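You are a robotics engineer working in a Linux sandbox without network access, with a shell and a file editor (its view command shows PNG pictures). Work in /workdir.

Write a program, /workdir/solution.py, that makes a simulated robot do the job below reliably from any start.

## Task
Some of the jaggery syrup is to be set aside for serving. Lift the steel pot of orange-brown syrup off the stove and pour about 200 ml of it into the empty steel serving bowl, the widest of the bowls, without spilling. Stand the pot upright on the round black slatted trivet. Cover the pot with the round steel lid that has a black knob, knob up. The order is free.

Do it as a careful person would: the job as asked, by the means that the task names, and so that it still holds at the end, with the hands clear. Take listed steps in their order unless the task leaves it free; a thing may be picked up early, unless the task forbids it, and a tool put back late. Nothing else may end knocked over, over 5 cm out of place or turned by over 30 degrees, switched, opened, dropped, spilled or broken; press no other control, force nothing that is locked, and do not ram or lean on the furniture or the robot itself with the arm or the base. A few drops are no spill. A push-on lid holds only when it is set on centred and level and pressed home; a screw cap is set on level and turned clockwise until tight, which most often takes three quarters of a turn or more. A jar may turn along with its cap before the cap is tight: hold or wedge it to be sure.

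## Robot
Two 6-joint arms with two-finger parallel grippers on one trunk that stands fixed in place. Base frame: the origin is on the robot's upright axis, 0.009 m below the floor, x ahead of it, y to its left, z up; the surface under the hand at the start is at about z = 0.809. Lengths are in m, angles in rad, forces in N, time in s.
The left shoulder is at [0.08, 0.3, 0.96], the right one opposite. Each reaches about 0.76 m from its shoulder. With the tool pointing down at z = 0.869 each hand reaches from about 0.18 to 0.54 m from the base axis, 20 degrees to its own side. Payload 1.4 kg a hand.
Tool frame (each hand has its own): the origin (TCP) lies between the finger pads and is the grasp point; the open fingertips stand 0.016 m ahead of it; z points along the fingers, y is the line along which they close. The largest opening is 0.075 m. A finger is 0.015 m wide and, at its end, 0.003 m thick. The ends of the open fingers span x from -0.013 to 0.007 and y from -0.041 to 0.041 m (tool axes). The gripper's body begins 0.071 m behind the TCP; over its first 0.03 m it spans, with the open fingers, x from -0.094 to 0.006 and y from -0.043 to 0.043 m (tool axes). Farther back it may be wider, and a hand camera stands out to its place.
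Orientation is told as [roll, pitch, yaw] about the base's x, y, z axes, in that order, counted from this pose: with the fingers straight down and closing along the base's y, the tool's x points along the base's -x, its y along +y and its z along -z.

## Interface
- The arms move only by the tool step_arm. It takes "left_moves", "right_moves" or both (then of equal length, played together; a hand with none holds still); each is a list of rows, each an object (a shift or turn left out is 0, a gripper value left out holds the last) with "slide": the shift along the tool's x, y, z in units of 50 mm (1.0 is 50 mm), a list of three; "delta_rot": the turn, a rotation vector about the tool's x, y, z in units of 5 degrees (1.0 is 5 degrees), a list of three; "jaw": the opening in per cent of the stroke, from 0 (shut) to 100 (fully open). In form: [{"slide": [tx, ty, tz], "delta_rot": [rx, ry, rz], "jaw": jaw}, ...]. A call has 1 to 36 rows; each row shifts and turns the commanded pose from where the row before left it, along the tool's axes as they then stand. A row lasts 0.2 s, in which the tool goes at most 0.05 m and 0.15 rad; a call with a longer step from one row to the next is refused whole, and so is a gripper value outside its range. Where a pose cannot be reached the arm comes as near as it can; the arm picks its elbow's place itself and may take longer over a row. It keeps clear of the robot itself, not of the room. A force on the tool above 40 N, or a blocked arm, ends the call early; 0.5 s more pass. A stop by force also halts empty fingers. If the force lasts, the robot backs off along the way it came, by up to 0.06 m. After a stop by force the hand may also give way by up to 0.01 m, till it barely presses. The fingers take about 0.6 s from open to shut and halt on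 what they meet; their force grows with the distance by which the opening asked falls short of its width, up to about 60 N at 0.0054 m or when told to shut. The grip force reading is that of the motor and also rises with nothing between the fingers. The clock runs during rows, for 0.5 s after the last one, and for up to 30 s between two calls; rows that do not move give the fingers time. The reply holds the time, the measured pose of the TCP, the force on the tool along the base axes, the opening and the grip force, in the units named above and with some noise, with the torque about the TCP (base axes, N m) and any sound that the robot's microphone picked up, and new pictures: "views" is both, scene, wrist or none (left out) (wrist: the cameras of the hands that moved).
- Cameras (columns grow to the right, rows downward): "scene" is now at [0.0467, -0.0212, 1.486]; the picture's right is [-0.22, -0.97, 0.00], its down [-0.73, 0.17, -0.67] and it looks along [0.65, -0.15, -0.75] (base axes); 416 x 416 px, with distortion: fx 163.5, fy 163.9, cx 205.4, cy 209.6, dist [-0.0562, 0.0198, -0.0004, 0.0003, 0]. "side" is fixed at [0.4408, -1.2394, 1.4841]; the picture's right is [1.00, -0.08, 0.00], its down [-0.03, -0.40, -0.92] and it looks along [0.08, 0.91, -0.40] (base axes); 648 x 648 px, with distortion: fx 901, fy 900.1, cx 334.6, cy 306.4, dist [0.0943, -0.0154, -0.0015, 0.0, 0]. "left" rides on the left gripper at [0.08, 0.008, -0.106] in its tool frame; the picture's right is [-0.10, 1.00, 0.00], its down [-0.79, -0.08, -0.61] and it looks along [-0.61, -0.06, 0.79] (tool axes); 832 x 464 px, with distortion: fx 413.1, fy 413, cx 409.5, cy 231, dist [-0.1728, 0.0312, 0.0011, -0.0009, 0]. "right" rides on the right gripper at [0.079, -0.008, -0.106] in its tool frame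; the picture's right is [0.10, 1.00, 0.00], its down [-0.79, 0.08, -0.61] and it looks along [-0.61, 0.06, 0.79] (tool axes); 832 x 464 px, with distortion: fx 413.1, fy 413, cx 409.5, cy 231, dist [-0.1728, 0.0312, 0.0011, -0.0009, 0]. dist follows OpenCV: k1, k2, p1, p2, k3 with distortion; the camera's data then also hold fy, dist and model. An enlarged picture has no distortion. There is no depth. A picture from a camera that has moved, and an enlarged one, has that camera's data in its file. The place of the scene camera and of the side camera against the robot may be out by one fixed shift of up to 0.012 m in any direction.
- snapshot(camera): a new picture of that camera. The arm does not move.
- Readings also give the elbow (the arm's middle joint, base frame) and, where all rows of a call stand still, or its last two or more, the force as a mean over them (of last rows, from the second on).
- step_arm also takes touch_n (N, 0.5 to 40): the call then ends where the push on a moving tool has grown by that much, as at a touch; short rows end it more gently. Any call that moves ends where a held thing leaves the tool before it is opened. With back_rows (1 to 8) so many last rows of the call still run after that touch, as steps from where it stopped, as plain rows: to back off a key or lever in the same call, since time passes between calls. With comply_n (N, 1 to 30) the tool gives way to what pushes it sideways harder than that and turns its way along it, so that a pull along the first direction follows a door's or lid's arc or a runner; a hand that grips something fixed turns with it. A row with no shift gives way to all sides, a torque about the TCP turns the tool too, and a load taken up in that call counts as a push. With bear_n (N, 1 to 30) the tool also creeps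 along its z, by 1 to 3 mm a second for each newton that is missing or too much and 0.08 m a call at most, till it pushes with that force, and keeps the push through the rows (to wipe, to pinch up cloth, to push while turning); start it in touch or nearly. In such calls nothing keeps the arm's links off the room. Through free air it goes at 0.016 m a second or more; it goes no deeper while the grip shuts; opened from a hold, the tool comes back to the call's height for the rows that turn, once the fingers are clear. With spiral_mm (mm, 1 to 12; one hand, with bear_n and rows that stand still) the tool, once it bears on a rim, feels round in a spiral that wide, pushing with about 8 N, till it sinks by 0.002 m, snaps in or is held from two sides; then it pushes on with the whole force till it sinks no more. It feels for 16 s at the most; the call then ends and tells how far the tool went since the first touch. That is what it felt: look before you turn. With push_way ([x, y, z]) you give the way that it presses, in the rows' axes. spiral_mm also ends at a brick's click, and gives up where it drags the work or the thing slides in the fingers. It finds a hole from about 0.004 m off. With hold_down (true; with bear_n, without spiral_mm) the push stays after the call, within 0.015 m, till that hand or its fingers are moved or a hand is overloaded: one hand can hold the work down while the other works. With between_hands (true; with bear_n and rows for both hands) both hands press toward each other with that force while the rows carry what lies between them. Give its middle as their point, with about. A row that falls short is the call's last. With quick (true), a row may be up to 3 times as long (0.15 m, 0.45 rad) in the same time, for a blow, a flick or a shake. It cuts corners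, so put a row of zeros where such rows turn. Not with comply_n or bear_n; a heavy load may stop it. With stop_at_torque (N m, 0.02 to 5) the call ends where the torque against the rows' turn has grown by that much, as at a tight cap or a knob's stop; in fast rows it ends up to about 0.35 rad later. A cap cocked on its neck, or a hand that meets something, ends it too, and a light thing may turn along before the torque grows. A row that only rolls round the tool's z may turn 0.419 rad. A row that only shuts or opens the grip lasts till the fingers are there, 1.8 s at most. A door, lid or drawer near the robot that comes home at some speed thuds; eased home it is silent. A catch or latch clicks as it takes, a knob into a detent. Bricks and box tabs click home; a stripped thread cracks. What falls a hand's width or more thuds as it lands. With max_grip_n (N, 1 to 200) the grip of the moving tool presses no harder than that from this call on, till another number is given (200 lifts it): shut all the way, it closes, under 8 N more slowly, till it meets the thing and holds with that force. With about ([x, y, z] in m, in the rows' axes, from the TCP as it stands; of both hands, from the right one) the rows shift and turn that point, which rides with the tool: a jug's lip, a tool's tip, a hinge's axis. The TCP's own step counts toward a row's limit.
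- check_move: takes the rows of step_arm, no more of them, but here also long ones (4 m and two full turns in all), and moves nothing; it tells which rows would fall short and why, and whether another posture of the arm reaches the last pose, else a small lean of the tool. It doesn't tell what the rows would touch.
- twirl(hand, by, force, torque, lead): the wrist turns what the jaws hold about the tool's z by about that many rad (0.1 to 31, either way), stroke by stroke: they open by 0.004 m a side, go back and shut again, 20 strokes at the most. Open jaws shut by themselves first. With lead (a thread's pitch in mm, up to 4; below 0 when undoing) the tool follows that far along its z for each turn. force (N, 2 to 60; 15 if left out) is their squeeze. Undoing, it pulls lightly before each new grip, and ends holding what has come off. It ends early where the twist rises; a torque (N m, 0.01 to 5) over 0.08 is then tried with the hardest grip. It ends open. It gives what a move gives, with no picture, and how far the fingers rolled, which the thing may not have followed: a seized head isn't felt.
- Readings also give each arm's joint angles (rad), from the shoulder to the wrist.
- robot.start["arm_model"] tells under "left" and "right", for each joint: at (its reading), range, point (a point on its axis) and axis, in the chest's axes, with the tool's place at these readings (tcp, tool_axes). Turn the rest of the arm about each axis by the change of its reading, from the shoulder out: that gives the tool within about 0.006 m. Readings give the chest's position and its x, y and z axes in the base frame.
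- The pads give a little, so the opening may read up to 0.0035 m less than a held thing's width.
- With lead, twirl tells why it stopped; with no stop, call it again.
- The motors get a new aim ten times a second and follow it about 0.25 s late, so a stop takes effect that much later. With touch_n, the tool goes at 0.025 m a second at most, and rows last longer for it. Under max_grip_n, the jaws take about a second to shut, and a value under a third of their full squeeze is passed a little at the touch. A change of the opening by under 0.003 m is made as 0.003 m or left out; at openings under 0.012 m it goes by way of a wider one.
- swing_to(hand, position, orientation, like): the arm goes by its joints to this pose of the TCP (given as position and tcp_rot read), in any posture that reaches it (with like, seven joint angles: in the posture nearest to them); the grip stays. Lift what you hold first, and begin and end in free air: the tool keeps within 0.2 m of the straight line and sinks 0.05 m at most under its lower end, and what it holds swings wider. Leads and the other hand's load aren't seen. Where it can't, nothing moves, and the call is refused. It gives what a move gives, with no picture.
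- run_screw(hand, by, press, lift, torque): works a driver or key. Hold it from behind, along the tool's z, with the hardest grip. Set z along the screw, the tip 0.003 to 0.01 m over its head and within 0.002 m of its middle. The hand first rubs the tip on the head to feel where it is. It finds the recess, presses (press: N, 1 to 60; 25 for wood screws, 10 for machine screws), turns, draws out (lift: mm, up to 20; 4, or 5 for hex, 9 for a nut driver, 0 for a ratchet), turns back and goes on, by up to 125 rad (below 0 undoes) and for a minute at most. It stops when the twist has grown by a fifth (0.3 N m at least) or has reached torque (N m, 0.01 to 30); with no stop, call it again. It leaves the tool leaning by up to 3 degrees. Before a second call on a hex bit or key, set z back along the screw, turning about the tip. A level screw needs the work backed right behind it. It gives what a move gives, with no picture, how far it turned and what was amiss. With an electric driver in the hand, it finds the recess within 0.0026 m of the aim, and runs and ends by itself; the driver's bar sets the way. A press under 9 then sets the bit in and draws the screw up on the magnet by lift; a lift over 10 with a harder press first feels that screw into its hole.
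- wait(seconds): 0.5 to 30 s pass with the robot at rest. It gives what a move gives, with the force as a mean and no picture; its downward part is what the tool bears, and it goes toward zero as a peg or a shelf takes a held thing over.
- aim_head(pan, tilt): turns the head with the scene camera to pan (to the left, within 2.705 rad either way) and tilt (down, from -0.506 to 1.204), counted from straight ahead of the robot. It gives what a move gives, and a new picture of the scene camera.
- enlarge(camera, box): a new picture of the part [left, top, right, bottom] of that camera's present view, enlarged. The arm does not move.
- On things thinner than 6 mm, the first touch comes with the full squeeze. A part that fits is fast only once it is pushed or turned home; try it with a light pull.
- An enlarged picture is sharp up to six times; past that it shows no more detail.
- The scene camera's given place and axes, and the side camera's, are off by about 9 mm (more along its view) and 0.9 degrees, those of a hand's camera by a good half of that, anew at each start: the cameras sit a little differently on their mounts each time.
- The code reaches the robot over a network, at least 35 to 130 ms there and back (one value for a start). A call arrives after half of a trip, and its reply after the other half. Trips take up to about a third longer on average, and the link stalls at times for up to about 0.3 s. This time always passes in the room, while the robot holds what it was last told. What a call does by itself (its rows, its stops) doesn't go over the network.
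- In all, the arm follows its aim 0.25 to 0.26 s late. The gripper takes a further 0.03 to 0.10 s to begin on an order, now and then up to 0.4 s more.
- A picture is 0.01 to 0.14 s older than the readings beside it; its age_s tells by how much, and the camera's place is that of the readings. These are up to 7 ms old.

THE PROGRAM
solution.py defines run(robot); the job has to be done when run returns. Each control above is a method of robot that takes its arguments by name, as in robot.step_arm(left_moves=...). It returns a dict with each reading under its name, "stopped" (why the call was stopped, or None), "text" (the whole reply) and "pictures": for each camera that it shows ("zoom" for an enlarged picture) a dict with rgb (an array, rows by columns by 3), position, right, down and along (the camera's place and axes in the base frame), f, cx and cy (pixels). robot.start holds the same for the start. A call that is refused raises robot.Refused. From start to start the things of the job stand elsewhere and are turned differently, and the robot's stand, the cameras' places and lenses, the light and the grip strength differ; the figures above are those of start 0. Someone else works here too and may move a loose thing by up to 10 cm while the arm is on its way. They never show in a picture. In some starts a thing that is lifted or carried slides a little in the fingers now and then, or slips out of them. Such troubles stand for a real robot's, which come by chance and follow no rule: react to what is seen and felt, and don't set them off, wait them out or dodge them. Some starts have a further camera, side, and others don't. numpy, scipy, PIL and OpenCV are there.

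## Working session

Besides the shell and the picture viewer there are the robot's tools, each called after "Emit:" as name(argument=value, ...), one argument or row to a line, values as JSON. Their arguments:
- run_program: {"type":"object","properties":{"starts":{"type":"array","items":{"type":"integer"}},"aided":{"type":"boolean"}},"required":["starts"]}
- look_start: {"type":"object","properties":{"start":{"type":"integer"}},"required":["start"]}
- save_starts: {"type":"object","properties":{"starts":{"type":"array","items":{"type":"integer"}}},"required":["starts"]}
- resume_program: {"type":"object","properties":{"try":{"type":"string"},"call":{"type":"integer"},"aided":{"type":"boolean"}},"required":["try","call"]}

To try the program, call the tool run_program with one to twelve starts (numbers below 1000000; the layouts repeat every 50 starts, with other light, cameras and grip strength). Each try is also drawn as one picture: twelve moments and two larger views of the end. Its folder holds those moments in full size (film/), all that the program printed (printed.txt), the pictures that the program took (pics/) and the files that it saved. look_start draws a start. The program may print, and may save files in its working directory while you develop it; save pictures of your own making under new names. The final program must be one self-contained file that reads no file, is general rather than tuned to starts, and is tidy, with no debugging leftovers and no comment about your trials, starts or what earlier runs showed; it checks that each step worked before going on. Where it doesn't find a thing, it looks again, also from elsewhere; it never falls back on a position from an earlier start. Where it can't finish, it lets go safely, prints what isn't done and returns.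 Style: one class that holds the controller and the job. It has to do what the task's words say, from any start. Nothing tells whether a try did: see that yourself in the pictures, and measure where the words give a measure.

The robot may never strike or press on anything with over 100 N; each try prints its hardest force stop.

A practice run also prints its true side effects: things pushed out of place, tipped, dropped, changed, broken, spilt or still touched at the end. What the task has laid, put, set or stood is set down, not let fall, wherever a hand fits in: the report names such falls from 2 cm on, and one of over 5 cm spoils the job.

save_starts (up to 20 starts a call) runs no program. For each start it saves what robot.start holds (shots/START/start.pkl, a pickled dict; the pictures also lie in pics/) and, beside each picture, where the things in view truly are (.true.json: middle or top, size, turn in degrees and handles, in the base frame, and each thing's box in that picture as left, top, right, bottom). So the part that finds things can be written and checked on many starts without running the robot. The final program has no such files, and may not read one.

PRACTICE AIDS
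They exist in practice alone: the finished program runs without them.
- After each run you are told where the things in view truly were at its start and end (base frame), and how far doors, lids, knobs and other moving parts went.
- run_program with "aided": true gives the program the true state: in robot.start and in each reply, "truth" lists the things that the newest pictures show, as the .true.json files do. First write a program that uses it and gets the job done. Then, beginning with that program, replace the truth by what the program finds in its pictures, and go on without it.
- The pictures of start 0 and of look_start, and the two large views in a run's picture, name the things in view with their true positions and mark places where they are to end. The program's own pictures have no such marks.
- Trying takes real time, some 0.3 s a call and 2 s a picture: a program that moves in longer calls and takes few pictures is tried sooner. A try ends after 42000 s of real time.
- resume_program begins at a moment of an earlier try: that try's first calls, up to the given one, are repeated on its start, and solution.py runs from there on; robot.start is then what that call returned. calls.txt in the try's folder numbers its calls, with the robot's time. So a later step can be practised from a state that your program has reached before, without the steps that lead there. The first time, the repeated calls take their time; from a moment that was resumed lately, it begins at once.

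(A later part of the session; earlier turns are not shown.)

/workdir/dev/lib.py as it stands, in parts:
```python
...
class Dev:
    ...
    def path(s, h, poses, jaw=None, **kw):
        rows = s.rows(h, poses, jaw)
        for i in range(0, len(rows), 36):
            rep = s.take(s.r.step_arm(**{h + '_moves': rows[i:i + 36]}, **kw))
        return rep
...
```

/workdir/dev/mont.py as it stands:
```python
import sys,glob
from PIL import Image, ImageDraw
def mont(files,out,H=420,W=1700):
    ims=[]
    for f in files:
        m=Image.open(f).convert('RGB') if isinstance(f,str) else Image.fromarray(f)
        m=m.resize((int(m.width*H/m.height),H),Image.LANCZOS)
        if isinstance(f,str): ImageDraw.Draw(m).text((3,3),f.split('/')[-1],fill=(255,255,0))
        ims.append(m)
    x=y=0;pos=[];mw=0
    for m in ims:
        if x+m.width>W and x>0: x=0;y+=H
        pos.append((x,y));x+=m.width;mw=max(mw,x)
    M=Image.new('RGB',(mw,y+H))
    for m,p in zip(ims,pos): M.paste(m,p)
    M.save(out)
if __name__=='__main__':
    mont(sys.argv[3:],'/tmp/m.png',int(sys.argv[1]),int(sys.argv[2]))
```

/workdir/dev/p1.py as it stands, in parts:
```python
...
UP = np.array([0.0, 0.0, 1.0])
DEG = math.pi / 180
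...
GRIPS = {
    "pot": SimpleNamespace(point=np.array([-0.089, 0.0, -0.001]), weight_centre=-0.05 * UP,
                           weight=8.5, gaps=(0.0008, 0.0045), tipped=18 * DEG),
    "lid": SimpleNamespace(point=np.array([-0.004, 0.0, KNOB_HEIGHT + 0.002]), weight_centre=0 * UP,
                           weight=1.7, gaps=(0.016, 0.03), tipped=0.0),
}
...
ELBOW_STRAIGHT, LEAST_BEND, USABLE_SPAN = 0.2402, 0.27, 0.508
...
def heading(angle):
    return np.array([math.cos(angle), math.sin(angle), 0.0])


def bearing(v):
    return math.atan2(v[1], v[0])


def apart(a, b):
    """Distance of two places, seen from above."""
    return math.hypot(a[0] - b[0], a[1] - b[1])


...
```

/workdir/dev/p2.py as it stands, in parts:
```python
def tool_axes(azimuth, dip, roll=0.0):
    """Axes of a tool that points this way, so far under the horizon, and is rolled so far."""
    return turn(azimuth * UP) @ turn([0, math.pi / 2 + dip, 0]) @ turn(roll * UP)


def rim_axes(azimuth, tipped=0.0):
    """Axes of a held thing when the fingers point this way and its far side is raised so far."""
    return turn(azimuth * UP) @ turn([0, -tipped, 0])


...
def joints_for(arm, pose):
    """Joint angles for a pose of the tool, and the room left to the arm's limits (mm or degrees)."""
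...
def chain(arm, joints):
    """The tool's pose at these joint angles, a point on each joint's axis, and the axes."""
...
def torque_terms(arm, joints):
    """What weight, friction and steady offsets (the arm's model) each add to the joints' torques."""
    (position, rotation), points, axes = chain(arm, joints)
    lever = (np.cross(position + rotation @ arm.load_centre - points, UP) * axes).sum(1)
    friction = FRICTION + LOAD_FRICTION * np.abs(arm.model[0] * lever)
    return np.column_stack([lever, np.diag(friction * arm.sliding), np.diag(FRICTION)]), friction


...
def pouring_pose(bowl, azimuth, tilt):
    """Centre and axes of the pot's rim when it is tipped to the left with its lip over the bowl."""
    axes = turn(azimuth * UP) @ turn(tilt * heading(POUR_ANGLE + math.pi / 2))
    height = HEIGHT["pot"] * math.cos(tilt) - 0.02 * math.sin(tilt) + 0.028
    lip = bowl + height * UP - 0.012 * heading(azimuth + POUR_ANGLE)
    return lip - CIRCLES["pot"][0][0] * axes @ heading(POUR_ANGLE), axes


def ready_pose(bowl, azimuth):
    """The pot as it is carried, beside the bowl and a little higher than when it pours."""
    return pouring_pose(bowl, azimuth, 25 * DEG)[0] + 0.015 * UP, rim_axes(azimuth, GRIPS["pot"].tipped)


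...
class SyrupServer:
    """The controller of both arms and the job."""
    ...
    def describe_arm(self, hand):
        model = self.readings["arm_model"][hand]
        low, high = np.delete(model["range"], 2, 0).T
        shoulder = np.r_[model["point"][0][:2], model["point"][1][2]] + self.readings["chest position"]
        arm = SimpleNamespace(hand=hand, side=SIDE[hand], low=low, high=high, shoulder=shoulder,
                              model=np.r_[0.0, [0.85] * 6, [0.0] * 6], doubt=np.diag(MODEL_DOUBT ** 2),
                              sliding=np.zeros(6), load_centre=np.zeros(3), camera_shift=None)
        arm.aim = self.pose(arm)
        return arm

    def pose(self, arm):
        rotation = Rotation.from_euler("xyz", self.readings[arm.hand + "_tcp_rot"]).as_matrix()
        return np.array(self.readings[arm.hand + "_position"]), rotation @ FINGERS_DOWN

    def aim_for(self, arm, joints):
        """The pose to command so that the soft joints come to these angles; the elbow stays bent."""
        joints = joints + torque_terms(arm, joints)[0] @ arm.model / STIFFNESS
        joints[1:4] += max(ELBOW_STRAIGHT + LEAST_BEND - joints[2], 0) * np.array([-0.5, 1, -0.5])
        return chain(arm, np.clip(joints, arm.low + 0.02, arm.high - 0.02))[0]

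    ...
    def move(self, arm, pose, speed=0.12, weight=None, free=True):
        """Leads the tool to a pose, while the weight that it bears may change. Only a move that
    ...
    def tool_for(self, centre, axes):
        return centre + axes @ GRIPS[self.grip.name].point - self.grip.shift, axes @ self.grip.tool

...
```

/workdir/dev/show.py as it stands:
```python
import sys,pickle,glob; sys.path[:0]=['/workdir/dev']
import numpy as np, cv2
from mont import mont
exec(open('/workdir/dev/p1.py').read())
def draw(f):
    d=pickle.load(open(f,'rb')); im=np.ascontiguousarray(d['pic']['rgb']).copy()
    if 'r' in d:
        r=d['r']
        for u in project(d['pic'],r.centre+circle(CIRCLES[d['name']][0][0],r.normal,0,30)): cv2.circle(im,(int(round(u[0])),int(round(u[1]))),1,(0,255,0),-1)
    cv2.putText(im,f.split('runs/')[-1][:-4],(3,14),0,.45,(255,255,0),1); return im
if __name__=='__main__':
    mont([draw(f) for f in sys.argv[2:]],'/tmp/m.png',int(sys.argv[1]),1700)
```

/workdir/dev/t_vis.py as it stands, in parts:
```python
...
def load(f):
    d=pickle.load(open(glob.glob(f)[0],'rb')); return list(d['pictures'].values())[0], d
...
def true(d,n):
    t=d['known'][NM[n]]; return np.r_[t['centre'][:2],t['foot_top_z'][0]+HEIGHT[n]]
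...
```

```bash
cd /workdir && grep -n "" runs/033_start68/log.txt | sed -n '/carry_over/,$p' | grep -v "fit " | cut -c1-220 | awk 'NR<=200' | grep -n "#1[2-4][0-9]\|>>\|XX\|!!" | head -60
```

```text
1:141:>> carry_over # 127 [-0.4842380368178327]
2:142:    #128 mv l t225.3 to [0.716 -0.006 1.063] room 22 err [2 0 -10] dq [-0.1 0.3 0.2 1.1 -0 -0.1] s [-1 -1 -1 1 1 1] W 8.6 F [-0.8, 1.4, -12.6] gap 0.0029
3:143:    #129 mv l t228.3 to [0.58 0.026 1.066] room 3 err [1 -2 1] dq [-0.1 0.5 -0.5 -0.5 -0.4 0.2] s [1 -1 1 -1 1 -1] W 8.3 F [5.8, -3.3, -11.0] gap 0.0029
5:147:>> carry_over # 131 [np.float64(-1.103089389146187)]
6:148:    #132 mv l t232.7 to [0.364 -0.373 1.061] room 15 err [-2 -1 -1] dq [0.2 -0.1 0.1 0.3 -0 0.4] s [1 1 -1 1 1 1] W 8.5 F [-4.9, 10.7, -8.4] gap 0.0029
8:151:    #134 mv l t235.4 to [0.374 -0.376 0.99] room 10 err [2 1 4] dq [-0.2 0.2 -0.6 -0.3 0 -0.1] s [-1 1 -1 -1 -1 1] W 8.3 F [-6.3, 16.5, -3.8] gap 0.0029
10:154:>> tip_back # 135 [np.float64(-1.103089389146187)]
11:155:    #136 mv l t238.0 to [0.369 -0.377 0.986] room 19 err [1 -0 -9] dq [-0.1 0.9 -0.4 0.3 0.2 0.1] s [1 -1 1 1 -1 1] W 8.5 F [6.7, -22.4, -14.4] gap 0.0029
12:156:    #138 mv l t244.0 to [0.376 -0.376 0.989] room 8 err [-1 -0 7] dq [0.1 -0 -0.6 -0.4 -0.1 -0.3] s [-1 1 -1 -1 -1 -1] W 8.1 F [-6.4, 17.3, -3.7] gap 0.0029
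13:157:>> carry_over # 138 [-0.4842380368178327]
14:158:   !! 139 step_arm stopped in row 6 (left hand): the force on the tool passed its limit at 42 N (the readings are from after the stop); the commanded pose is now the measured one []
15:159:    #139 mv l t245.6 to [0.374 -0.376 1.072] room 8 err [-7 -11 -156] dq [0.6 9 2.8 4.2 -1.1 0.8] s [-1 -1 -1 1 -1 1] W 8.1 F [-4.9, 11.0, -3.2] gap 0.0029
16:160:XX carry_over RuntimeError('stopped in row 6 (left hand): the force on the tool passed its limit at 42 N (the readings are from after the stop); the commanded pose is now the measured one')
17:161:>> carry_over # 139 [-0.4842380368178327]
18:162:    #140 mv l t249.2 to [0.368 -0.39 1.078] room 1 err [-12 56 77] dq [-0.4 -16.3 25.6 -22.2 0.8 -1.4] s [-1 0 -1 1 -1 0] W 3.3 F [0.2, -0.2, -8.9] gap 0.0029
19:163:   !! 141 step_arm None ['left hand out of reach, approached as far as the arm can: row 16 (row 16: joint 4 at its end (1 is at the shoulder); short by 0.011 m and 0.017 rad)']
20:164:    #141 mv l t253.0 to [0.59 0.018 1.072] room 2 err [1 7 14] dq [0.3 -0.3 -1.3 -2.1 3.6 7.1] s [-1 -1 1 -1 1 1] W 3.3 F [5.5, -3.2, -10.3] gap 0.0029
21:165:    #142 mv l t254.8 to [0.59 0.018 1.072] room 2 err [2 0 3] dq [0.6 -0.4 -1.2 0.8 2.8 7.3] s [-1 1 1 1 -1 -1] W 4.8 F [-5.6, 4.0, -6.5] gap 0.0029
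23:232:>> put_back # 227 []
24:233:>> carry_over # 227 [np.float64(-0.7504915783575618)]
32:243:>> set_down # 234 []
35:246:>> withdraw # 236 []
37:248:>> park # 239 []
```

```bash
cd /workdir && cat > dev/fstat.py <<'E'
import re,glob,sys,numpy as np
rows=[]
for d in sorted(glob.glob('runs/03[0-9]_*')+glob.glob('runs/02[6-9]_*')):
    try: L=open(d+'/log.txt').read().split('\n')
    except: continue
    ph=''
    for l in L:
        if l.startswith('>> '): ph=l.split()[1]
        m=re.search(r'#(\d+) mv l t\S+ to \[(.*?)\] room (\S+) .* W (\S+) F \[(.*?)\]',l)
        if m:
            p=np.array(m[2].split(),float); F=np.array(m[5].split(','),float)
            rows.append((np.linalg.norm(F),d[5:],m[1],ph,p,np.hypot(p[0]-.08,p[1]-.3),m[3],m[4],F))
rows.sort(key=lambda r:-r[0])
for r in rows[:30]: print('%.0f'%r[0],*r[1:5],'%.3f'%r[5],*r[6:])
import collections
b=collections.defaultdict(list)
for r in rows:
    if float(r[7])>4: b[round(r[5]/.02)*.02].append(r[0])
for k in sorted(b): print('%.2f'%k,len(b[k]),'%.0f %.0f %.0f'%(np.median(b[k]),np.percentile(b[k],90),max(b[k])))
E
python3 dev/fstat.py
```

```text
38 028_start53 64 take_pot [0.421 0.079 0.841] 0.406 -20 0.0 [-9.3  7.8 35.7]
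28 033_start68 100 put_back [ 0.725 -0.037  1.066] 0.728 6 8.0 [-22.8  11.9 -11.8]
28 026_start68 51 carry_over [ 0.363 -0.38   0.988] 0.737 19 8.2 [  7.7 -23.5 -13.3]
27 033_start68 136 tip_back [ 0.369 -0.377  0.986] 0.736 19 8.5 [  6.7 -22.4 -14.4]
27 026_start68 33 lift [ 0.724 -0.046  1.045] 0.731 19 8.2 [ 21.1 -11.6 -11.7]
25 033_start8 35 put_back [ 0.676 -0.078  1.054] 0.706 6 8.3 [-17.9  13.9 -11.3]
25 033_start68 95 take_weight [ 0.727 -0.044  1.033] 0.733 9 8.5 [-19.5  10.9 -10.8]
24 033_start8 67 set_down [ 0.683 -0.06   1.038] 0.702 22 8.4 [ 18.2 -13.2  -7.8]
23 028_start53 106 take_pot [0.479 0.067 0.829] 0.462 0 0.0 [-15.7   8.2  15.2]
23 028_start8 140 take_pot [ 0.46  -0.224  0.813] 0.647 21 0.0 [-11.1   6.8  19. ]
23 027_start68 49 tip_back [ 0.373 -0.375  0.989] 0.736 13 8.4 [-8.6 20.7 -3.6]
22 028_start8 117 take_pot [ 0.461 -0.224  0.813] 0.648 21 0.0 [-10.5   8.   18. ]
22 033_start8 63 put_back [ 0.684 -0.066  1.054] 0.706 14 8.3 [-15.7  11.4 -10.9]
22 032_start72 40 carry_over [ 0.409 -0.321  1.082] 0.703 16 8.5 [-7.9 19.3 -7.2]
22 028_start8 94 take_pot [ 0.461 -0.223  0.814] 0.647 21 0.0 [-10.6   6.9  17.9]
22 028_start53 50 take_pot [0.476 0.073 0.829] 0.456 -1 0.0 [-14.9   5.5  15.1]
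21 027_start68 47 tip_back [ 0.367 -0.375  0.986] 0.733 24 8.9 [  5.3 -15.6 -13.7]
21 028_start8 71 take_pot [ 0.458 -0.224  0.815] 0.646 20 0.0 [-10.3   3.   18.3]
21 026_start72 33 lift [ 0.681 -0.012  1.081] 0.677 22 8.5 [ 16.   -8.8 -10.2]
20 033_start68 73 put_back [ 0.725 -0.061  1.063] 0.739 -10 9.0 [15.9 -9.9 -7.7]
20 026_start68 67 carry_over [ 0.364 -0.377  0.985] 0.734 21 6.6 [  6.3 -15.3 -11.3]
20 033_start8 92 put_back [ 0.691 -0.048  1.051] 0.703 26 8.3 [-13.7   8.2 -11.7]
20 030_start53 184 take_weight [0.769 0.112 1.032] 0.714 23 8.3 [-17.3   5.8  -7.6]
19 026_start51 33 lift [ 6.500e-01 -1.000e-03  1.055e+00] 0.645 22 8.5 [ 13.2  -8.3 -11.5]
19 033_start68 138 tip_back [ 0.376 -0.376  0.989] 0.738 8 8.1 [-6.4 17.3 -3.7]
18 032_start53 43 carry_over [ 0.343 -0.266  0.976] 0.624 11 8.5 [  3.2 -12.4 -13.3]
18 030_start2 213 take_weight [0.698 0.107 1.031] 0.647 27 8.7 [ 13.6  -5.8 -10.5]
18 033_start68 134 carry_over [ 0.374 -0.376  0.99 ] 0.737 10 8.3 [-6.3 16.5 -3.8]
18 032_start58 65 carry_over [ 0.311 -0.342  0.968] 0.682 16 6.3 [  3.2 -13.2 -11.9]
18 026_start74 34 lift [ 0.624 -0.012  1.065] 0.627 20 8.7 [ 11.1  -8.1 -11.6]
0.32 3 3 5 6
0.34 4 3 5 6
0.36 9 9 11 13
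0.38 8 6 9 9
0.40 17 7 9 10
0.42 2 9 11 11
0.44 11 8 11 11
0.46 14 6 9 11
0.48 20 6 11 13
0.50 8 7 12 17
0.52 7 12 14 17
0.54 21 10 15 18
0.56 46 8 14 16
0.58 43 9 12 17
0.60 48 10 13 18
0.62 134 8 13 18
0.64 60 9 14 19
0.66 115 10 14 16
0.68 79 10 15 21
0.70 123 12 17 25
0.72 63 12 15 28
0.74 41 14 23 28
0.76 1 10 10 10
```

```bash
cd /workdir && grep "^model" runs/033_start68/log.txt runs/032_*/log.txt | grep left; sed -n 136,141p runs/033_start68/calls.txt | cut -c1-300; ls runs/033_start68 | head -20; ls runs/033_start68/film; cat > dev/fpred.py <<'E'
import sys; sys.path.insert(0,'/workdir')
exec(open('/workdir/dev/p1.py').read()+open('/workdir/dev/p2.py').read())
import pickle,itertools
np.set_printoptions(precision=2,suppress=True,linewidth=200)
st=pickle.load(open('/workdir/shots/0/start.pkl','rb'))
S=SyrupServer(SimpleNamespace(start=st)); arm=S.arms[0]
spec=GRIPS['pot']; tool=tool_axes(0,10*DEG,math.pi/2)
arm.load_centre=(spec.weight_centre-spec.point)@tool
def force(q,s,W=8.4):
    arm.model[0]=W; arm.sliding=np.array(s,float)
    tau=torque_terms(arm,q)[0]@arm.model
    (p,R),pts,ax=chain(arm,q)
    J=np.c_[np.cross(ax,p-pts),ax]
    return -np.linalg.solve(J,tau)[:3]
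if __name__=='__main__':
  az=-1.103
  for p,tip,s in (([.374,-.376,.99],18,[-1,1,-1,-1,-1,1]),([.374,-.376,1.072],18,[-1,-1,-1,1,-1,1]),([.374,-.376,1.03],18,[-1,-1,1,1,-1,1]),([.364,-.373,1.061],18,[1,1,-1,1,1,1])):
    q,room=joints_for(arm,(np.array(p),rim_axes(az,tip*DEG)@tool))
    print(q,room,force(q,s),max(np.linalg.norm(force(q,[0,*t,0,0])) for t in itertools.product((-1,1),repeat=3)))
E
python3 dev/fpred.py
```

```text
runs/033_start68/log.txt:model left [0 1.02 2.35 8.86 4.77 3.42 2.23 0.92 14.5 -51.18 46.22 -1.08 -37.35]
runs/032_start103/log.txt:model left [0 0.73 0.97 0.87 0.73 1 1.39 -0.39 -0.61 0.42 -0.55 0.15 0.5]
runs/032_start13/log.txt:model left [0 0.82 0.89 0.97 1.18 1.15 1.24 0.31 -0.51 0.05 -0.16 0.23 -0.02]
runs/032_start53/log.txt:model left [0 0.78 0.93 0.92 1.01 0.98 1.17 -0.06 -0.55 -0.34 -0.33 -0.13 0.77]
runs/032_start58/log.txt:model left [0 0.9 1.11 1 1.07 1.17 1.2 -0.32 -0.13 -1.72 0.61 -0.37 -0.01]
runs/032_start61/log.txt:model left [0 0.95 0.97 0.99 0.89 0.92 1.04 -0.07 -0.29 -0 0.07 -0.27 -0.02]
runs/032_start7/log.txt:model left [0 0.64 1.07 1.18 0.86 0.92 0.97 0.34 -1.24 1.6 -1.04 0.32 0.16]
runs/032_start72/log.txt:model left [0 0.64 0.99 0.95 0.99 1.18 0.87 -0.37 -0.9 1.51 -0.99 -0.26 0.41]
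runs/032_start8/log.txt:model left [0 0.57 0.94 0.66 0.83 0.88 1.21 0.05 -0.87 0.21 0.11 0.67 0.22]
136 238.0 s step_arm
137 241.6 s wait
138 244.0 s step_arm
139 245.6 s step_arm
140 249.2 s step_arm
141 253.0 s step_arm
calls.txt
f006_bowl.pkl
f008_lid.pkl
f010_trivet.pkl
f011_trivet.pkl
f013_pot.pkl
f017_pot.pkl
f022_pot.pkl
f025_pot.pkl
f032_pot.pkl
f033_pot.pkl
f036_pot.pkl
f038_pot.pkl
f042_pot.pkl
f050_pot.pkl
f054_pot.pkl
f057_pot.pkl
f064_pot.pkl
f065_pot.pkl
f068_pot.pkl
00_0s.png
01_19s.png
02_58s.png
03_95s.png
04_138s.png
05_187s.png
06_258s.png
07_271s.png
08_281s.png
09_287s.png
10_293s.png
11_325s.png
[ 1.22  1.27  0.87 -0.71  1.69 -1.59] 17.267121997405212 [-7.03 17.54 -5.17] 23.447954786448808
[ 1.22  1.14  0.79 -0.5   1.69 -1.59] 11.014194741653272 [ -1.94   3.57 -12.15] 25.859285834677834
[ 1.22  1.2   0.86 -0.62  1.69 -1.59] 15.91107978897266 [  6.19 -18.68 -10.03] 23.385553512078044
[ 1.23  1.11  0.89 -0.58  1.7  -1.59] 18.769806027553404 [-6.16 19.37 -8.68] 22.090534199438487
```

```bash
cd /workdir && cat > dev/exp_force.py <<'E'

def run(robot):
    import pickle
    np.set_printoptions(precision=3,suppress=True)
    st=dict(robot.start)
    if 'arm_model' not in st: st['arm_model']=ARM_MODEL
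    st.setdefault('chest position',[0,0,.9598])
    S=SyrupServer(SimpleNamespace(start=st)); S.robot=robot; arm=S.arms[0]
    spec=GRIPS['pot']; tool=tool_axes(0,10*DEG,math.pi/2)
    arm.load_centre=(spec.weight_centre-spec.point)@tool; arm.model[0]=8.2; arm.doubt[0,0]=.1
    arm.sliding=np.array([-1,1,-1,-1,-1,-1.])
    p,R=S.pose(arm); arm.aim=S.aim_for(arm,joints_for(arm,(p,R))[0])
    p=np.array([.374,-.376,.996])+OUT*heading(-1.16)
    for v in SPEEDS:
        for dz in (.076,0):
            try: S.move(arm,(p+dz*UP,R),v)
            except RuntimeError as e: print('STOP',v,dz,e); return
            q,room=joints_for(arm,S.pose(arm))
            print(v,dz,'room %.0f bend %.2f'%(room,q[2]-ELBOW_STRAIGHT),'F %.0f'%np.linalg.norm(S.readings['left_ft_force']),S.readings['left_ft_force'])
E
python3 - <<'E'
import pickle
st=pickle.load(open('/workdir/shots/0/start.pkl','rb'))
open('/workdir/dev/am.py','w').write('\nARM_MODEL='+repr(st['arm_model'])+'\n')
E
head -c 300 dev/am.py; cat dev/p1.py dev/p2.py dev/am.py dev/exp_force.py > solution.py; echo "OUT=0; SPEEDS=(.04,.06,.08,.1,.12,.16,.2,.3)" >> solution.py
```

```text
ARM_MODEL={'left': {'at': [0.00087, 0.46513, 0.0, 1.62752, 1.04545, 1.56172, -0.00506], 'range': [[-2.58309, 3.01942], [-1.53589, 2.05949], [0.0, 0.0], [0.03491, 3.05433], [-1.53589, 1.53589], [0.03491, 3.10669], [-2.05949, 2.05949]], 'point': [[0.06, 0.3, -0.0409], [0.08, 0.3, 0.0], [0.08, 0.3, 0.
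```

View /workdir/runs/033_start68/film/06_258s.png

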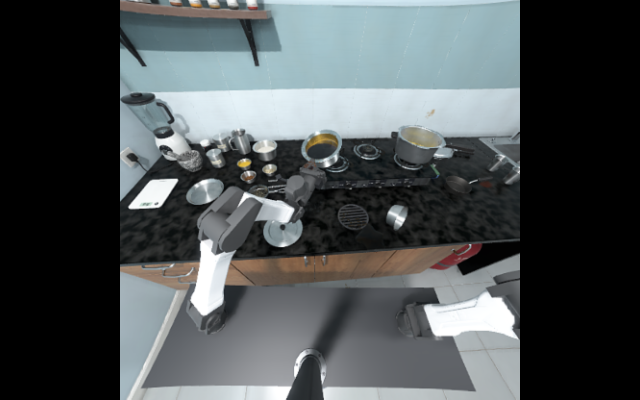

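Emit:
resume_program(
  try="033_start68",
  call=138,
)

```text
start 68: the program ran to its end; ended at 258 s after 7 calls; force stops 2, the hardest at 49 N; side effects: serving bowl tipped; serving bowl was pushed out of place; syrup pot is still touched; picture: runs/034_start68/film.png
truly, at the start (base frame, m): steel pot middle [0.811, -0.107, 0.977], turned -85.0 degrees; steel serving bowl middle [0.474, -0.392, 0.822], turned 70.0 degrees; trivet middle [0.5, -0.192, 0.803], turned 97.0 degrees; steel pot lid middle [0.428, 0.147, 0.808], turned -89.0 degrees; wire strainer middle [0.626, 0.242, 0.819], turned -82.0 degrees; rear burner knob middle [0.681, -0.343, 0.85], turned to 0.0 degrees (shut 0.0, open 170.0); left burner knob middle [0.667, -0.179, 0.85], turned to 0.0 degrees (shut 0.0, open 170.0); right burner knob middle [0.694, -0.508, 0.85], turned to 0.0 degrees (shut 0.0, open 170.0); pot tongs middle [0.735, 0.155, 0.8], turned -77.0 degrees; small steel bowl middle [0.761, 0.396, 0.814], turned -85.0 degrees; tongs arm middle [0.754, 0.145, 0.802], turned to 9.0 degrees (shut 0.0, open 32.0); steel plate middle [0.652, 0.618, 0.805], turned -85.0 degrees; small steel bowl middle [0.825, 0.281, 0.814], turned -85.0 degrees
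truly, at the end (base frame, m): steel pot middle [0.399, -0.473, 0.852], turned -113.0 degrees; steel serving bowl middle [0.459, -0.407, 0.848], turned 94.0 degrees; trivet middle [0.5, -0.192, 0.803], turned 97.0 degrees; steel pot lid middle [0.428, 0.147, 0.808], turned -89.0 degrees; rear burner knob middle [0.681, -0.343, 0.85], turned to 0.0 degrees (shut 0.0, open 170.0); right burner knob middle [0.694, -0.508, 0.85], turned to 0.0 degrees (shut 0.0, open 170.0); left burner knob middle [0.667, -0.179, 0.85], turned to 0.0 degrees (shut 0.0, open 170.0)
truly, parts that move: rear burner knob turns from 0 (shut) to 170 (open) degrees: 0 at the start, 0 to 0 on the way, 0 at the end; left burner knob turns from 0 (shut) to 170 (open) degrees: 0 at the start, 0 to 0 on the way, 0 at the end; right burner knob turns from 0 (shut) to 170 (open) degrees: 0 at the start, 0 to 0 on the way, 0 at the end; tongs arm turns from 0 (shut) to 32 (open) degrees: 9 at the start, 9 to 9 on the way, 9 at the end
0.04 0.076 room 8 bend 0.50 F 14 [2.9, -7.0, -12.2]
0.04 0 room 10 bend 0.53 F 12 [-3.4, 10.6, -4.5]
0.06 0.076 room 8 bend 0.51 F 12 [1.3, -0.2, -11.9]
0.06 0 room 7 bend 0.48 F 7 [-0.4, 0.1, -7.1]
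0.08 0.076 room 8 bend 0.50 F 12 [1.8, -5.7, -10.8]
0.08 0 room 9 bend 0.52 F 13 [-3.5, 11.8, -5.0]
STOP 0.1 0.076 stopped in row 9 (left hand): the force on the tool passed its limit at 40 N (the readings are from after the stop); the commanded pose is now the measured one
```

```bash
cd /workdir && cat dev/p1.py dev/p2.py dev/am.py dev/exp_force.py > solution.py; echo "OUT=-0.012; SPEEDS=(.08,.1,.12,.14,.17,.2,.25,.3)" >> solution.py
```

```text
(no output)
```

Emit:
resume_program(
  try="033_start68",
  call=138,
)

```text
start 68: the program ran to its end; ended at 263 s after 16 calls; force stops 0; side effects: syrup pot is still touched; picture: runs/035_start68/film.png
truly, at the start (base frame, m): steel pot middle [0.811, -0.107, 0.977], turned -85.0 degrees; steel serving bowl middle [0.474, -0.392, 0.822], turned 70.0 degrees; trivet middle [0.5, -0.192, 0.803], turned 97.0 degrees; steel pot lid middle [0.428, 0.147, 0.808], turned -89.0 degrees; wire strainer middle [0.626, 0.242, 0.819], turned -82.0 degrees; rear burner knob middle [0.681, -0.343, 0.85], turned to 0.0 degrees (shut 0.0, open 170.0); left burner knob middle [0.667, -0.179, 0.85], turned to 0.0 degrees (shut 0.0, open 170.0); right burner knob middle [0.694, -0.508, 0.85], turned to 0.0 degrees (shut 0.0, open 170.0); pot tongs middle [0.735, 0.155, 0.8], turned -77.0 degrees; small steel bowl middle [0.761, 0.396, 0.814], turned -85.0 degrees; tongs arm middle [0.754, 0.145, 0.802], turned to 9.0 degrees (shut 0.0, open 32.0); steel plate middle [0.652, 0.618, 0.805], turned -85.0 degrees; small steel bowl middle [0.825, 0.281, 0.814], turned -85.0 degrees
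truly, at the end (base frame, m): steel pot middle [0.408, -0.46, 0.978], turned -113.0 degrees; steel serving bowl middle [0.474, -0.392, 0.822], turned 70.0 degrees; trivet middle [0.5, -0.192, 0.803], turned 97.0 degrees; steel pot lid middle [0.428, 0.147, 0.808], turned -89.0 degrees; rear burner knob middle [0.681, -0.343, 0.85], turned to 0.0 degrees (shut 0.0, open 170.0); left burner knob middle [0.667, -0.179, 0.85], turned to 0.0 degrees (shut 0.0, open 170.0); right burner knob middle [0.694, -0.508, 0.85], turned to 0.0 degrees (shut 0.0, open 170.0)
truly, parts that move: rear burner knob turns from 0 (shut) to 170 (open) degrees: 0 at the start, 0 to 0 on the way, 0 at the end; left burner knob turns from 0 (shut) to 170 (open) degrees: 0 at the start, 0 to 0 on the way, 0 at the end; right burner knob turns from 0 (shut) to 170 (open) degrees: 0 at the start, 0 to 0 on the way, 0 at the end; tongs arm turns from 0 (shut) to 32 (open) degrees: 9 at the start, 9 to 9 on the way, 9 at the end
0.08 0.076 room 20 bend 0.66 F 17 [4.6, -11.6, -11.6]
0.08 0 room 15 bend 0.67 F 19 [-5.7, 17.7, -2.5]
0.1 0.076 room 21 bend 0.68 F 12 [1.9, -2.1, -12.1]
0.1 0 room 18 bend 0.66 F 13 [-4.3, 10.9, -5.2]
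0.12 0.076 room 20 bend 0.66 F 11 [-0.3, -0.3, -10.8]
0.12 0 room 16 bend 0.67 F 9 [-1.7, 6.4, -6.4]
0.14 0.076 room 19 bend 0.66 F 16 [-4.8, 10.9, -11.1]
0.14 0 room 16 bend 0.66 F 21 [-6.1, 19.9, -1.8]
0.17 0.076 room 20 bend 0.66 F 12 [-0.1, 0.6, -12.2]
0.17 0 room 16 bend 0.68 F 20 [-7.2, 18.6, -3.4]
0.2 0.076 room 18 bend 0.64 F 14 [0.7, -1.2, -13.8]
0.2 0 room 16 bend 0.66 F 22 [-7.6, 20.7, -3.6]
0.25 0.076 room 21 bend 0.68 F 12 [0.5, -0.6, -12.1]
0.25 0 room 15 bend 0.66 F 22 [-7.5, 20.9, -2.4]
0.3 0.076 room 20 bend 0.66 F 14 [-2.8, 8.5, -10.6]
0.3 0 room 17 bend 0.67 F 8 [-2.4, 6.0, -5.4]
```

```bash
cd /workdir && cat > dev/bowlroom.py <<'E'
exec(open('/workdir/dev/fpred.py').read().split("if __name__")[0])
import json,glob
S.grip=SimpleNamespace(name='pot',tool=tool,first_tool=tool,shift=np.zeros(3))
def info(c,ax):
    q,room=joints_for(arm,S.tool_for(c,ax))
    return '%.2f/%2.0f/%2.0f'%(q[2]-ELBOW_STRAIGHT,room,max(np.linalg.norm(force(q,[0,*t,0,0])) for t in itertools.product((-1,1),repeat=3)))
B=[]
for s in range(30):
    try: T=json.load(open(glob.glob(f'/workdir/shots/{s}/pics/*scene*.true.json')[0]))
    except Exception as e: continue
    T=T if isinstance(T,list) else T.get('things',T)
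    d={t['name']:t for t in T}
    B.append((s,np.array(d['steel serving bowl']['centre']),np.array(d['steel pot']['centre'])))
B.sort(key=lambda b:-apart(b[1],arm.shoulder))
print([(s,round(apart(b,arm.shoulder),3)) for s,b,p in B])
print(sorted([(round(apart(p,arm.shoulder),3),s) for s,b,p in B])[::-1])
for s,b,p in B[:3]:
    b=b+.027*UP
    liked=bearing(b-[.047,0,0])-18*DEG
    print(s,b,'liked',liked/DEG)
    for a in liked+np.arange(0,-31,-5)*DEG:
        print('  %.0f'%(a/DEG),info(*ready_pose(b+.08*UP,a)),info(*ready_pose(b,a)),*[info(*pouring_pose(b,a,t*DEG)) for t in (25,35,45)])
E
python3 dev/bowlroom.py
```

```text
[(21, 0.815), (0, 0.791), (19, 0.779), (5, 0.778), (8, 0.774), (28, 0.773), (14, 0.769), (22, 0.763), (15, 0.754), (24, 0.718), (11, 0.7), (29, 0.696), (7, 0.687), (27, 0.679), (10, 0.672), (26, 0.67), (4, 0.656), (23, 0.646), (1, 0.642), (16, 0.64), (6, 0.637), (18, 0.633), (17, 0.63), (3, 0.625), (25, 0.618), (20, 0.617), (9, 0.615), (13, 0.599), (2, 0.591), (12, 0.585)]
[(0.845, 11), (0.825, 22), (0.814, 0), (0.8, 28), (0.795, 8), (0.794, 14), (0.79, 1), (0.788, 9), (0.781, 26), (0.78, 4), (0.778, 10), (0.777, 24), (0.772, 21), (0.77, 15), (0.77, 5), (0.765, 6), (0.764, 18), (0.761, 29), (0.761, 19), (0.757, 17), (0.757, 3), (0.753, 2), (0.747, 16), (0.743, 12), (0.743, 7), (0.73, 27), (0.723, 25), (0.723, 23), (0.702, 13), (0.686, 20)]
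21 [ 0.52 -0.37  0.85] liked -56.45151498495485
  -56 0.00/-13/33660173301715300 0.00/-13/107633752508027360 0.27/-4/49 0.37/ 0/37 0.43/ 4/32
  -61 0.37/ 0/37 0.38/ 1/36 0.53/10/27 0.58/13/25 0.61/16/24
  -66 0.57/12/25 0.58/13/26 0.68/21/22 0.70/23/22 0.72/25/21
  -71 0.69/22/21 0.69/22/22 0.77/30/20 0.79/31/20 0.79/26/20
  -76 0.76/25/20 0.77/23/21 0.83/36/19 0.84/30/19 0.84/24/19
  -81 0.81/26/19 0.81/22/20 0.87/36/18 0.86/30/19 0.85/24/19
  -86 0.83/28/19 0.83/22/20 0.87/36/18 0.86/30/19 0.84/24/19
0 [ 0.5  -0.36  0.86] liked -56.52010058851298
  -57 0.48/ 6/29 0.53/10/27 0.63/17/23 0.69/22/22 0.73/26/21
  -62 0.67/20/22 0.71/22/22 0.78/31/20 0.82/32/19 0.85/26/19
  -67 0.80/23/19 0.84/23/19 0.89/36/18 0.92/30/18 0.94/23/18
  -72 0.89/24/18 0.93/21/18 0.97/34/17 0.99/28/17 1.00/22/17
  -77 0.96/25/17 0.99/19/18 1.02/33/17 1.03/27/17 1.04/20/17
  -82 1.00/26/16 1.03/18/17 1.05/32/16 1.06/26/16 1.05/20/17
  -87 1.01/28/16 1.04/17/17 1.06/33/16 1.06/27/16 1.04/20/17
19 [ 0.57 -0.28  0.86] liked -46.27486522121952
  -46 0.56/12/25 0.59/14/25 0.69/22/21 0.75/27/20 0.79/27/20
  -51 0.74/22/20 0.77/22/21 0.85/37/19 0.88/30/18 0.91/23/18
  -56 0.87/23/18 0.89/21/19 0.96/33/17 0.99/27/17 1.01/21/17
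  -61 0.97/24/17 0.99/18/18 1.04/31/17 1.06/25/17 1.07/19/17
  -66 1.04/25/16 1.06/16/17 1.10/30/16 1.11/23/16 1.12/17/16
  -71 1.09/26/16 1.10/15/17 1.14/29/16 1.14/23/16 1.14/17/16
  -76 1.11/25/16 1.13/14/16 1.16/29/16 1.15/23/16 1.14/17/16
```

```bash
cd /workdir && ls shots | tr '\n' ' '; python3 - <<'E'
import json,glob
for s in (18,3,8,22,11,21):
    T=json.load(open(glob.glob(f'/workdir/shots/{s}/pics/*scene*.true.json')[0]))
    T=T if isinstance(T,list) else T.get('things',T)
    d={t['name']:t for t in T}
    print(s,d['steel pot']['centre'],d['steel serving bowl']['centre'],d['trivet']['centre'],d['steel pot lid']['centre'])
E
for r in 032_start53 032_start103 032_start8 032_start58 032_start72 032_start61 033_start68; do echo $r; for n in pot bowl trivet lid; do grep -m1 "fit $n.*TRUE" runs/$r/log.txt | sed 's/.*TRUE//; s/tilt.*//' | tr '\n' ' '; done; echo; done
```

```text
0 1 10 11 12 13 14 15 16 17 18 19 2 20 21 22 23 24 25 26 27 28 29 3 4 5 6 7 8 9 18 [0.795, 0.093, 0.978] [0.457, -0.193, 0.823] [0.484, 0.007, 0.804] [0.412, 0.346, 0.809]
3 [0.763, 0.018, 0.975] [0.417, -0.213, 0.821] [0.403, -0.019, 0.801] [0.368, 0.26, 0.807]
8 [0.748, -0.098, 0.986] [0.418, -0.386, 0.831] [0.459, -0.092, 0.812] [0.389, 0.189, 0.817]
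22 [0.79, -0.084, 0.976] [0.523, -0.307, 0.821] [0.461, -0.092, 0.801] [0.411, 0.168, 0.807]
11 [0.795, -0.116, 0.988] [0.412, -0.305, 0.833] [0.448, -0.096, 0.814] [0.478, 0.149, 0.819]
21 [0.758, -0.03, 0.974] [0.518, -0.374, 0.819] [0.373, -0.08, 0.799] [0.383, 0.141, 0.805]
032_start53
 [0.763, 0.018, 0.988]   [0.417, -0.213, 0.834]   [0.403, -0.019, 0.814]   [0.368, 0.26, 0.82]  
032_start103
 [0.763, 0.018, 0.975]   [0.417, -0.213, 0.821]   [0.403, -0.019, 0.801]   [0.368, 0.26, 0.807]  
032_start8
 [0.748, -0.098, 0.986]   [0.418, -0.386, 0.831]   [0.459, -0.092, 0.812]   [0.389, 0.189, 0.817]  
032_start58
 [0.749, -0.048, 0.978]   [0.419, -0.336, 0.823]   [0.46, -0.042, 0.803]   [0.39, 0.239, 0.809]  
032_start72
 [0.79, -0.084, 0.991]   [0.523, -0.307, 0.836]   [0.461, -0.092, 0.816]   [0.411, 0.168, 0.822]  
032_start61
 [0.762, 0.039, 0.979]   [0.379, -0.151, 0.824]   [0.415, 0.059, 0.805]   [0.445, 0.304, 0.81]  
033_start68
 [0.811, -0.107, 0.977]   [0.474, -0.392, 0.822]   [0.5, -0.192, 0.803]   [0.428, 0.147, 0.808]  
```

Emit:
save_starts(
  starts=[50,52,54,55,57,59,60,63,64,65,67,69,70,71,73,76,78,79,100,105],
)

```text
shots/50: start.pkl, pics/000_scene.true.json, pics/000_right.true.json, pics/000_left.true.json, pics/000_side.true.json
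shots/52: start.pkl, pics/000_scene.true.json, pics/000_right.true.json, pics/000_left.true.json, pics/000_side.true.json
shots/54: start.pkl, pics/000_scene.true.json, pics/000_right.true.json, pics/000_left.true.json, pics/000_side.true.json
shots/55: start.pkl, pics/000_scene.true.json, pics/000_right.true.json, pics/000_left.true.json, pics/000_side.true.json
shots/57: start.pkl, pics/000_scene.true.json, pics/000_right.true.json, pics/000_left.true.json, pics/000_side.true.json
shots/59: start.pkl, pics/000_scene.true.json, pics/000_right.true.json, pics/000_left.true.json, pics/000_side.true.json
shots/60: start.pkl, pics/000_scene.true.json, pics/000_right.true.json, pics/000_left.true.json, pics/000_side.true.json
shots/63: start.pkl, pics/000_scene.true.json, pics/000_right.true.json, pics/000_left.true.json, pics/000_side.true.json
shots/64: start.pkl, pics/000_scene.true.json, pics/000_right.true.json, pics/000_left.true.json, pics/000_side.true.json
shots/65: start.pkl, pics/000_scene.true.json, pics/000_right.true.json, pics/000_left.true.json, pics/000_side.true.json
shots/67: start.pkl, pics/000_scene.true.json, pics/000_right.true.json, pics/000_left.true.json, pics/000_side.true.json
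shots/69: start.pkl, pics/000_scene.true.json, pics/000_right.true.json, pics/000_left.true.json, pics/000_side.true.json
shots/70: start.pkl, pics/000_scene.true.json, pics/000_right.true.json, pics/000_left.true.json, pics/000_side.true.json
shots/71: start.pkl, pics/000_scene.true.json, pics/000_right.true.json, pics/000_left.true.json, pics/000_side.true.json
shots/73: start.pkl, pics/000_scene.true.json, pics/000_right.true.json, pics/000_left.true.json, pics/000_side.true.json
shots/76: start.pkl, pics/000_scene.true.json, pics/000_right.true.json, pics/000_left.true.json, pics/000_side.true.json
shots/78: start.pkl, pics/000_scene.true.json, pics/000_right.true.json, pics/000_left.true.json, pics/000_side.true.json
shots/79: start.pkl, pics/000_scene.true.json, pics/000_right.true.json, pics/000_left.true.json, pics/000_side.true.json
shots/100: start.pkl, pics/000_scene.true.json, pics/000_right.true.json, pics/000_left.true.json, pics/000_side.true.json
shots/105: start.pkl, pics/000_scene.true.json, pics/000_right.true.json, pics/000_left.true.json, pics/000_side.true.json
```

Emit:
save_starts(
  starts=[108,111,114,115,118,119,121,122,124,128,150,155,164,165,168,169,171,172,178,179],
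)

```text
shots/108: start.pkl, pics/000_scene.true.json, pics/000_right.true.json, pics/000_left.true.json, pics/000_side.true.json
shots/111: start.pkl, pics/000_scene.true.json, pics/000_right.true.json, pics/000_left.true.json, pics/000_side.true.json
shots/114: start.pkl, pics/000_scene.true.json, pics/000_right.true.json, pics/000_left.true.json, pics/000_side.true.json
shots/115: start.pkl, pics/000_scene.true.json, pics/000_right.true.json, pics/000_left.true.json, pics/000_side.true.json
shots/118: start.pkl, pics/000_scene.true.json, pics/000_right.true.json, pics/000_left.true.json, pics/000_side.true.json
shots/119: start.pkl, pics/000_scene.true.json, pics/000_right.true.json, pics/000_left.true.json, pics/000_side.true.json
shots/121: start.pkl, pics/000_scene.true.json, pics/000_right.true.json, pics/000_left.true.json, pics/000_side.true.json
shots/122: start.pkl, pics/000_scene.true.json, pics/000_right.true.json, pics/000_left.true.json, pics/000_side.true.json
shots/124: start.pkl, pics/000_scene.true.json, pics/000_right.true.json, pics/000_left.true.json, pics/000_side.true.json
shots/128: start.pkl, pics/000_scene.true.json, pics/000_right.true.json, pics/000_left.true.json, pics/000_side.true.json
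shots/150: start.pkl, pics/000_scene.true.json, pics/000_right.true.json, pics/000_left.true.json, pics/000_side.true.json
shots/155: start.pkl, pics/000_scene.true.json, pics/000_right.true.json, pics/000_left.true.json, pics/000_side.true.json
shots/164: start.pkl, pics/000_scene.true.json, pics/000_right.true.json, pics/000_left.true.json, pics/000_side.true.json
shots/165: start.pkl, pics/000_scene.true.json, pics/000_right.true.json, pics/000_left.true.json, pics/000_side.true.json
shots/168: start.pkl, pics/000_scene.true.json, pics/000_right.true.json, pics/000_left.true.json, pics/000_side.true.json
shots/169: start.pkl, pics/000_scene.true.json, pics/000_right.true.json, pics/000_left.true.json, pics/000_side.true.json
shots/171: start.pkl, pics/000_scene.true.json, pics/000_right.true.json, pics/000_left.true.json, pics/000_side.true.json
shots/172: start.pkl, pics/000_scene.true.json, pics/000_right.true.json, pics/000_left.true.json, pics/000_side.true.json
shots/178: start.pkl, pics/000_scene.true.json, pics/000_right.true.json, pics/000_left.true.json, pics/000_side.true.json
shots/179: start.pkl, pics/000_scene.true.json, pics/000_right.true.json, pics/000_left.true.json, pics/000_side.true.json
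```

```bash
cd /workdir && cat > dev/lay.py <<'E'
import json,glob,os,numpy as np
LAY={}
for s in sorted(map(int,os.listdir('/workdir/shots'))):
    T=json.load(open(glob.glob(f'/workdir/shots/{s}/pics/*scene*.true.json')[0]))
    T=T if isinstance(T,list) else T.get('things',T)
    d={t['name']:t for t in T}
    LAY[s]={k:np.array(d[n]['centre']) for k,n in (('pot','steel pot'),('bowl','steel serving bowl'),('trivet','trivet'),('lid','steel pot lid'))}
E
python3 - <<'E'
exec(open('/workdir/dev/lay.py').read())
D=lambda p:np.hypot(p[0]-.08,p[1]-.3)
for k in ('pot','bowl','trivet','lid'):
    o=sorted(LAY,key=lambda s:-D(LAY[s][k]))
    print(k,'far',[(s,round(D(LAY[s][k]),3),*LAY[s][k][:2].tolist()) for s in o[:6]])
    print(k,'near',[(s,round(D(LAY[s][k]),3),*LAY[s][k][:2].tolist()) for s in o[-4:]])
    A=np.array([LAY[s][k] for s in LAY]); print(A.min(0),A.max(0),[ (list(LAY)[A[:,i].argmin()],list(LAY)[A[:,i].argmax()]) for i in (0,1)])
E
```

```text
pot far [(150, np.float64(0.865), 0.808, -0.168), (168, np.float64(0.837), 0.811, -0.107), (11, np.float64(0.827), 0.795, -0.116), (111, np.float64(0.827), 0.795, -0.116), (73, np.float64(0.808), 0.769, -0.123), (22, np.float64(0.807), 0.79, -0.084)]
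pot near [(13, np.float64(0.683), 0.73, 0.09), (63, np.float64(0.683), 0.73, 0.09), (20, np.float64(0.668), 0.671, -0.012), (70, np.float64(0.668), 0.671, -0.012)]
[ 0.671 -0.168  0.972] [0.811 0.124 0.992] [(20, 168), (150, 71)]
bowl far [(150, np.float64(0.85), 0.546, -0.411), (73, np.float64(0.811), 0.488, -0.401), (21, np.float64(0.804), 0.518, -0.374), (168, np.float64(0.796), 0.474, -0.392), (0, np.float64(0.78), 0.498, -0.359), (100, np.float64(0.78), 0.498, -0.359)]
bowl near [(63, np.float64(0.588), 0.388, -0.201), (2, np.float64(0.578), 0.441, -0.152), (52, np.float64(0.578), 0.441, -0.152), (12, np.float64(0.572), 0.443, -0.142)]
[ 0.369 -0.411  0.818] [ 0.575 -0.142  0.837] [(17, 19), (150, 12)]
trivet far [(150, np.float64(0.673), 0.563, -0.168), (168, np.float64(0.647), 0.5, -0.192), (28, np.float64(0.605), 0.546, -0.086), (78, np.float64(0.605), 0.546, -0.086), (128, np.float64(0.605), 0.546, -0.086), (0, np.float64(0.602), 0.515, -0.116)]
trivet near [(171, np.float64(0.398), 0.408, 0.074), (20, np.float64(0.388), 0.311, -0.012), (70, np.float64(0.388), 0.311, -0.012), (23, np.float64(0.349), 0.342, 0.07)]
[ 0.311 -0.192  0.798] [0.563 0.075 0.818] [(20, 150), (168, 13)]
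lid far [(11, np.float64(0.426), 0.478, 0.149), (111, np.float64(0.426), 0.478, 0.149), (26, np.float64(0.413), 0.481, 0.201), (76, np.float64(0.413), 0.481, 0.201), (2, np.float64(0.4), 0.48, 0.284), (52, np.float64(0.4), 0.48, 0.284)]
lid near [(155, np.float64(0.279), 0.344, 0.211), (178, np.float64(0.267), 0.347, 0.284), (25, np.float64(0.266), 0.344, 0.266), (65, np.float64(0.249), 0.317, 0.223)]
[0.317 0.12  0.804] [0.481 0.36  0.823] [(65, 26), (150, 23)]
```

```bash
cd /workdir && ls runs/033_start68/*.pkl | tr '\n' ' ' | sed 's/runs.033_start68.//g'; python3 dev/show.py 480 runs/033_start68/f013_pot.pkl runs/033_start68/f022_pot.pkl runs/033_start68/f130_pot.pkl
```

```text
f006_bowl.pkl f008_lid.pkl f010_trivet.pkl f011_trivet.pkl f013_pot.pkl f017_pot.pkl f022_pot.pkl f025_pot.pkl f032_pot.pkl f033_pot.pkl f036_pot.pkl f038_pot.pkl f042_pot.pkl f050_pot.pkl f054_pot.pkl f057_pot.pkl f064_pot.pkl f065_pot.pkl f068_pot.pkl f070_pot.pkl f074_pot.pkl f082_pot.pkl f086_pot.pkl f089_pot.pkl f094_pot.pkl f097_pot.pkl f099_pot.pkl f102_pot.pkl f110_pot.pkl f114_pot.pkl f117_pot.pkl f122_pot.pkl f125_pot.pkl f127_pot.pkl f130_pot.pkl f131_bowl.pkl f133_pot.pkl f135_pot.pkl f143_pot.pkl f144_bowl.pkl f146_bowl.pkl f147_bowl.pkl f148_bowl.pkl f150_bowl.pkl f151_bowl.pkl f152_bowl.pkl f154_bowl.pkl f155_bowl.pkl f156_bowl.pkl f158_bowl.pkl f159_bowl.pkl f160_bowl.pkl f162_bowl.pkl f163_bowl.pkl f164_bowl.pkl f165_bowl.pkl f167_bowl.pkl f168_bowl.pkl f169_bowl.pkl f171_bowl.pkl f172_bowl.pkl f173_bowl.pkl f175_bowl.pkl f176_bowl.pkl f177_bowl.pkl f179_bowl.pkl f180_bowl.pkl f181_bowl.pkl f183_bowl.pkl f184_bowl.pkl f185_bowl.pkl f186_bowl.pkl f188_bowl.pkl f189_bowl.pkl f190_bowl.pkl f192_bowl.pkl f193_bowl.pkl f194_bowl.pkl f196_bowl.pkl f197_bowl.pkl f198_bowl.pkl f200_bowl.pkl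 f201_bowl.pkl f202_bowl.pkl f204_bowl.pkl f205_bowl.pkl f206_bowl.pkl f207_bowl.pkl f209_bowl.pkl f210_bowl.pkl f211_bowl.pkl f213_bowl.pkl f214_bowl.pkl f215_bowl.pkl f217_bowl.pkl f218_bowl.pkl f219_bowl.pkl f221_bowl.pkl f222_bowl.pkl f223_bowl.pkl f225_bowl.pkl f226_bowl.pkl f227_bowl.pkl f230_pot.pkl f234_pot.pkl 
```

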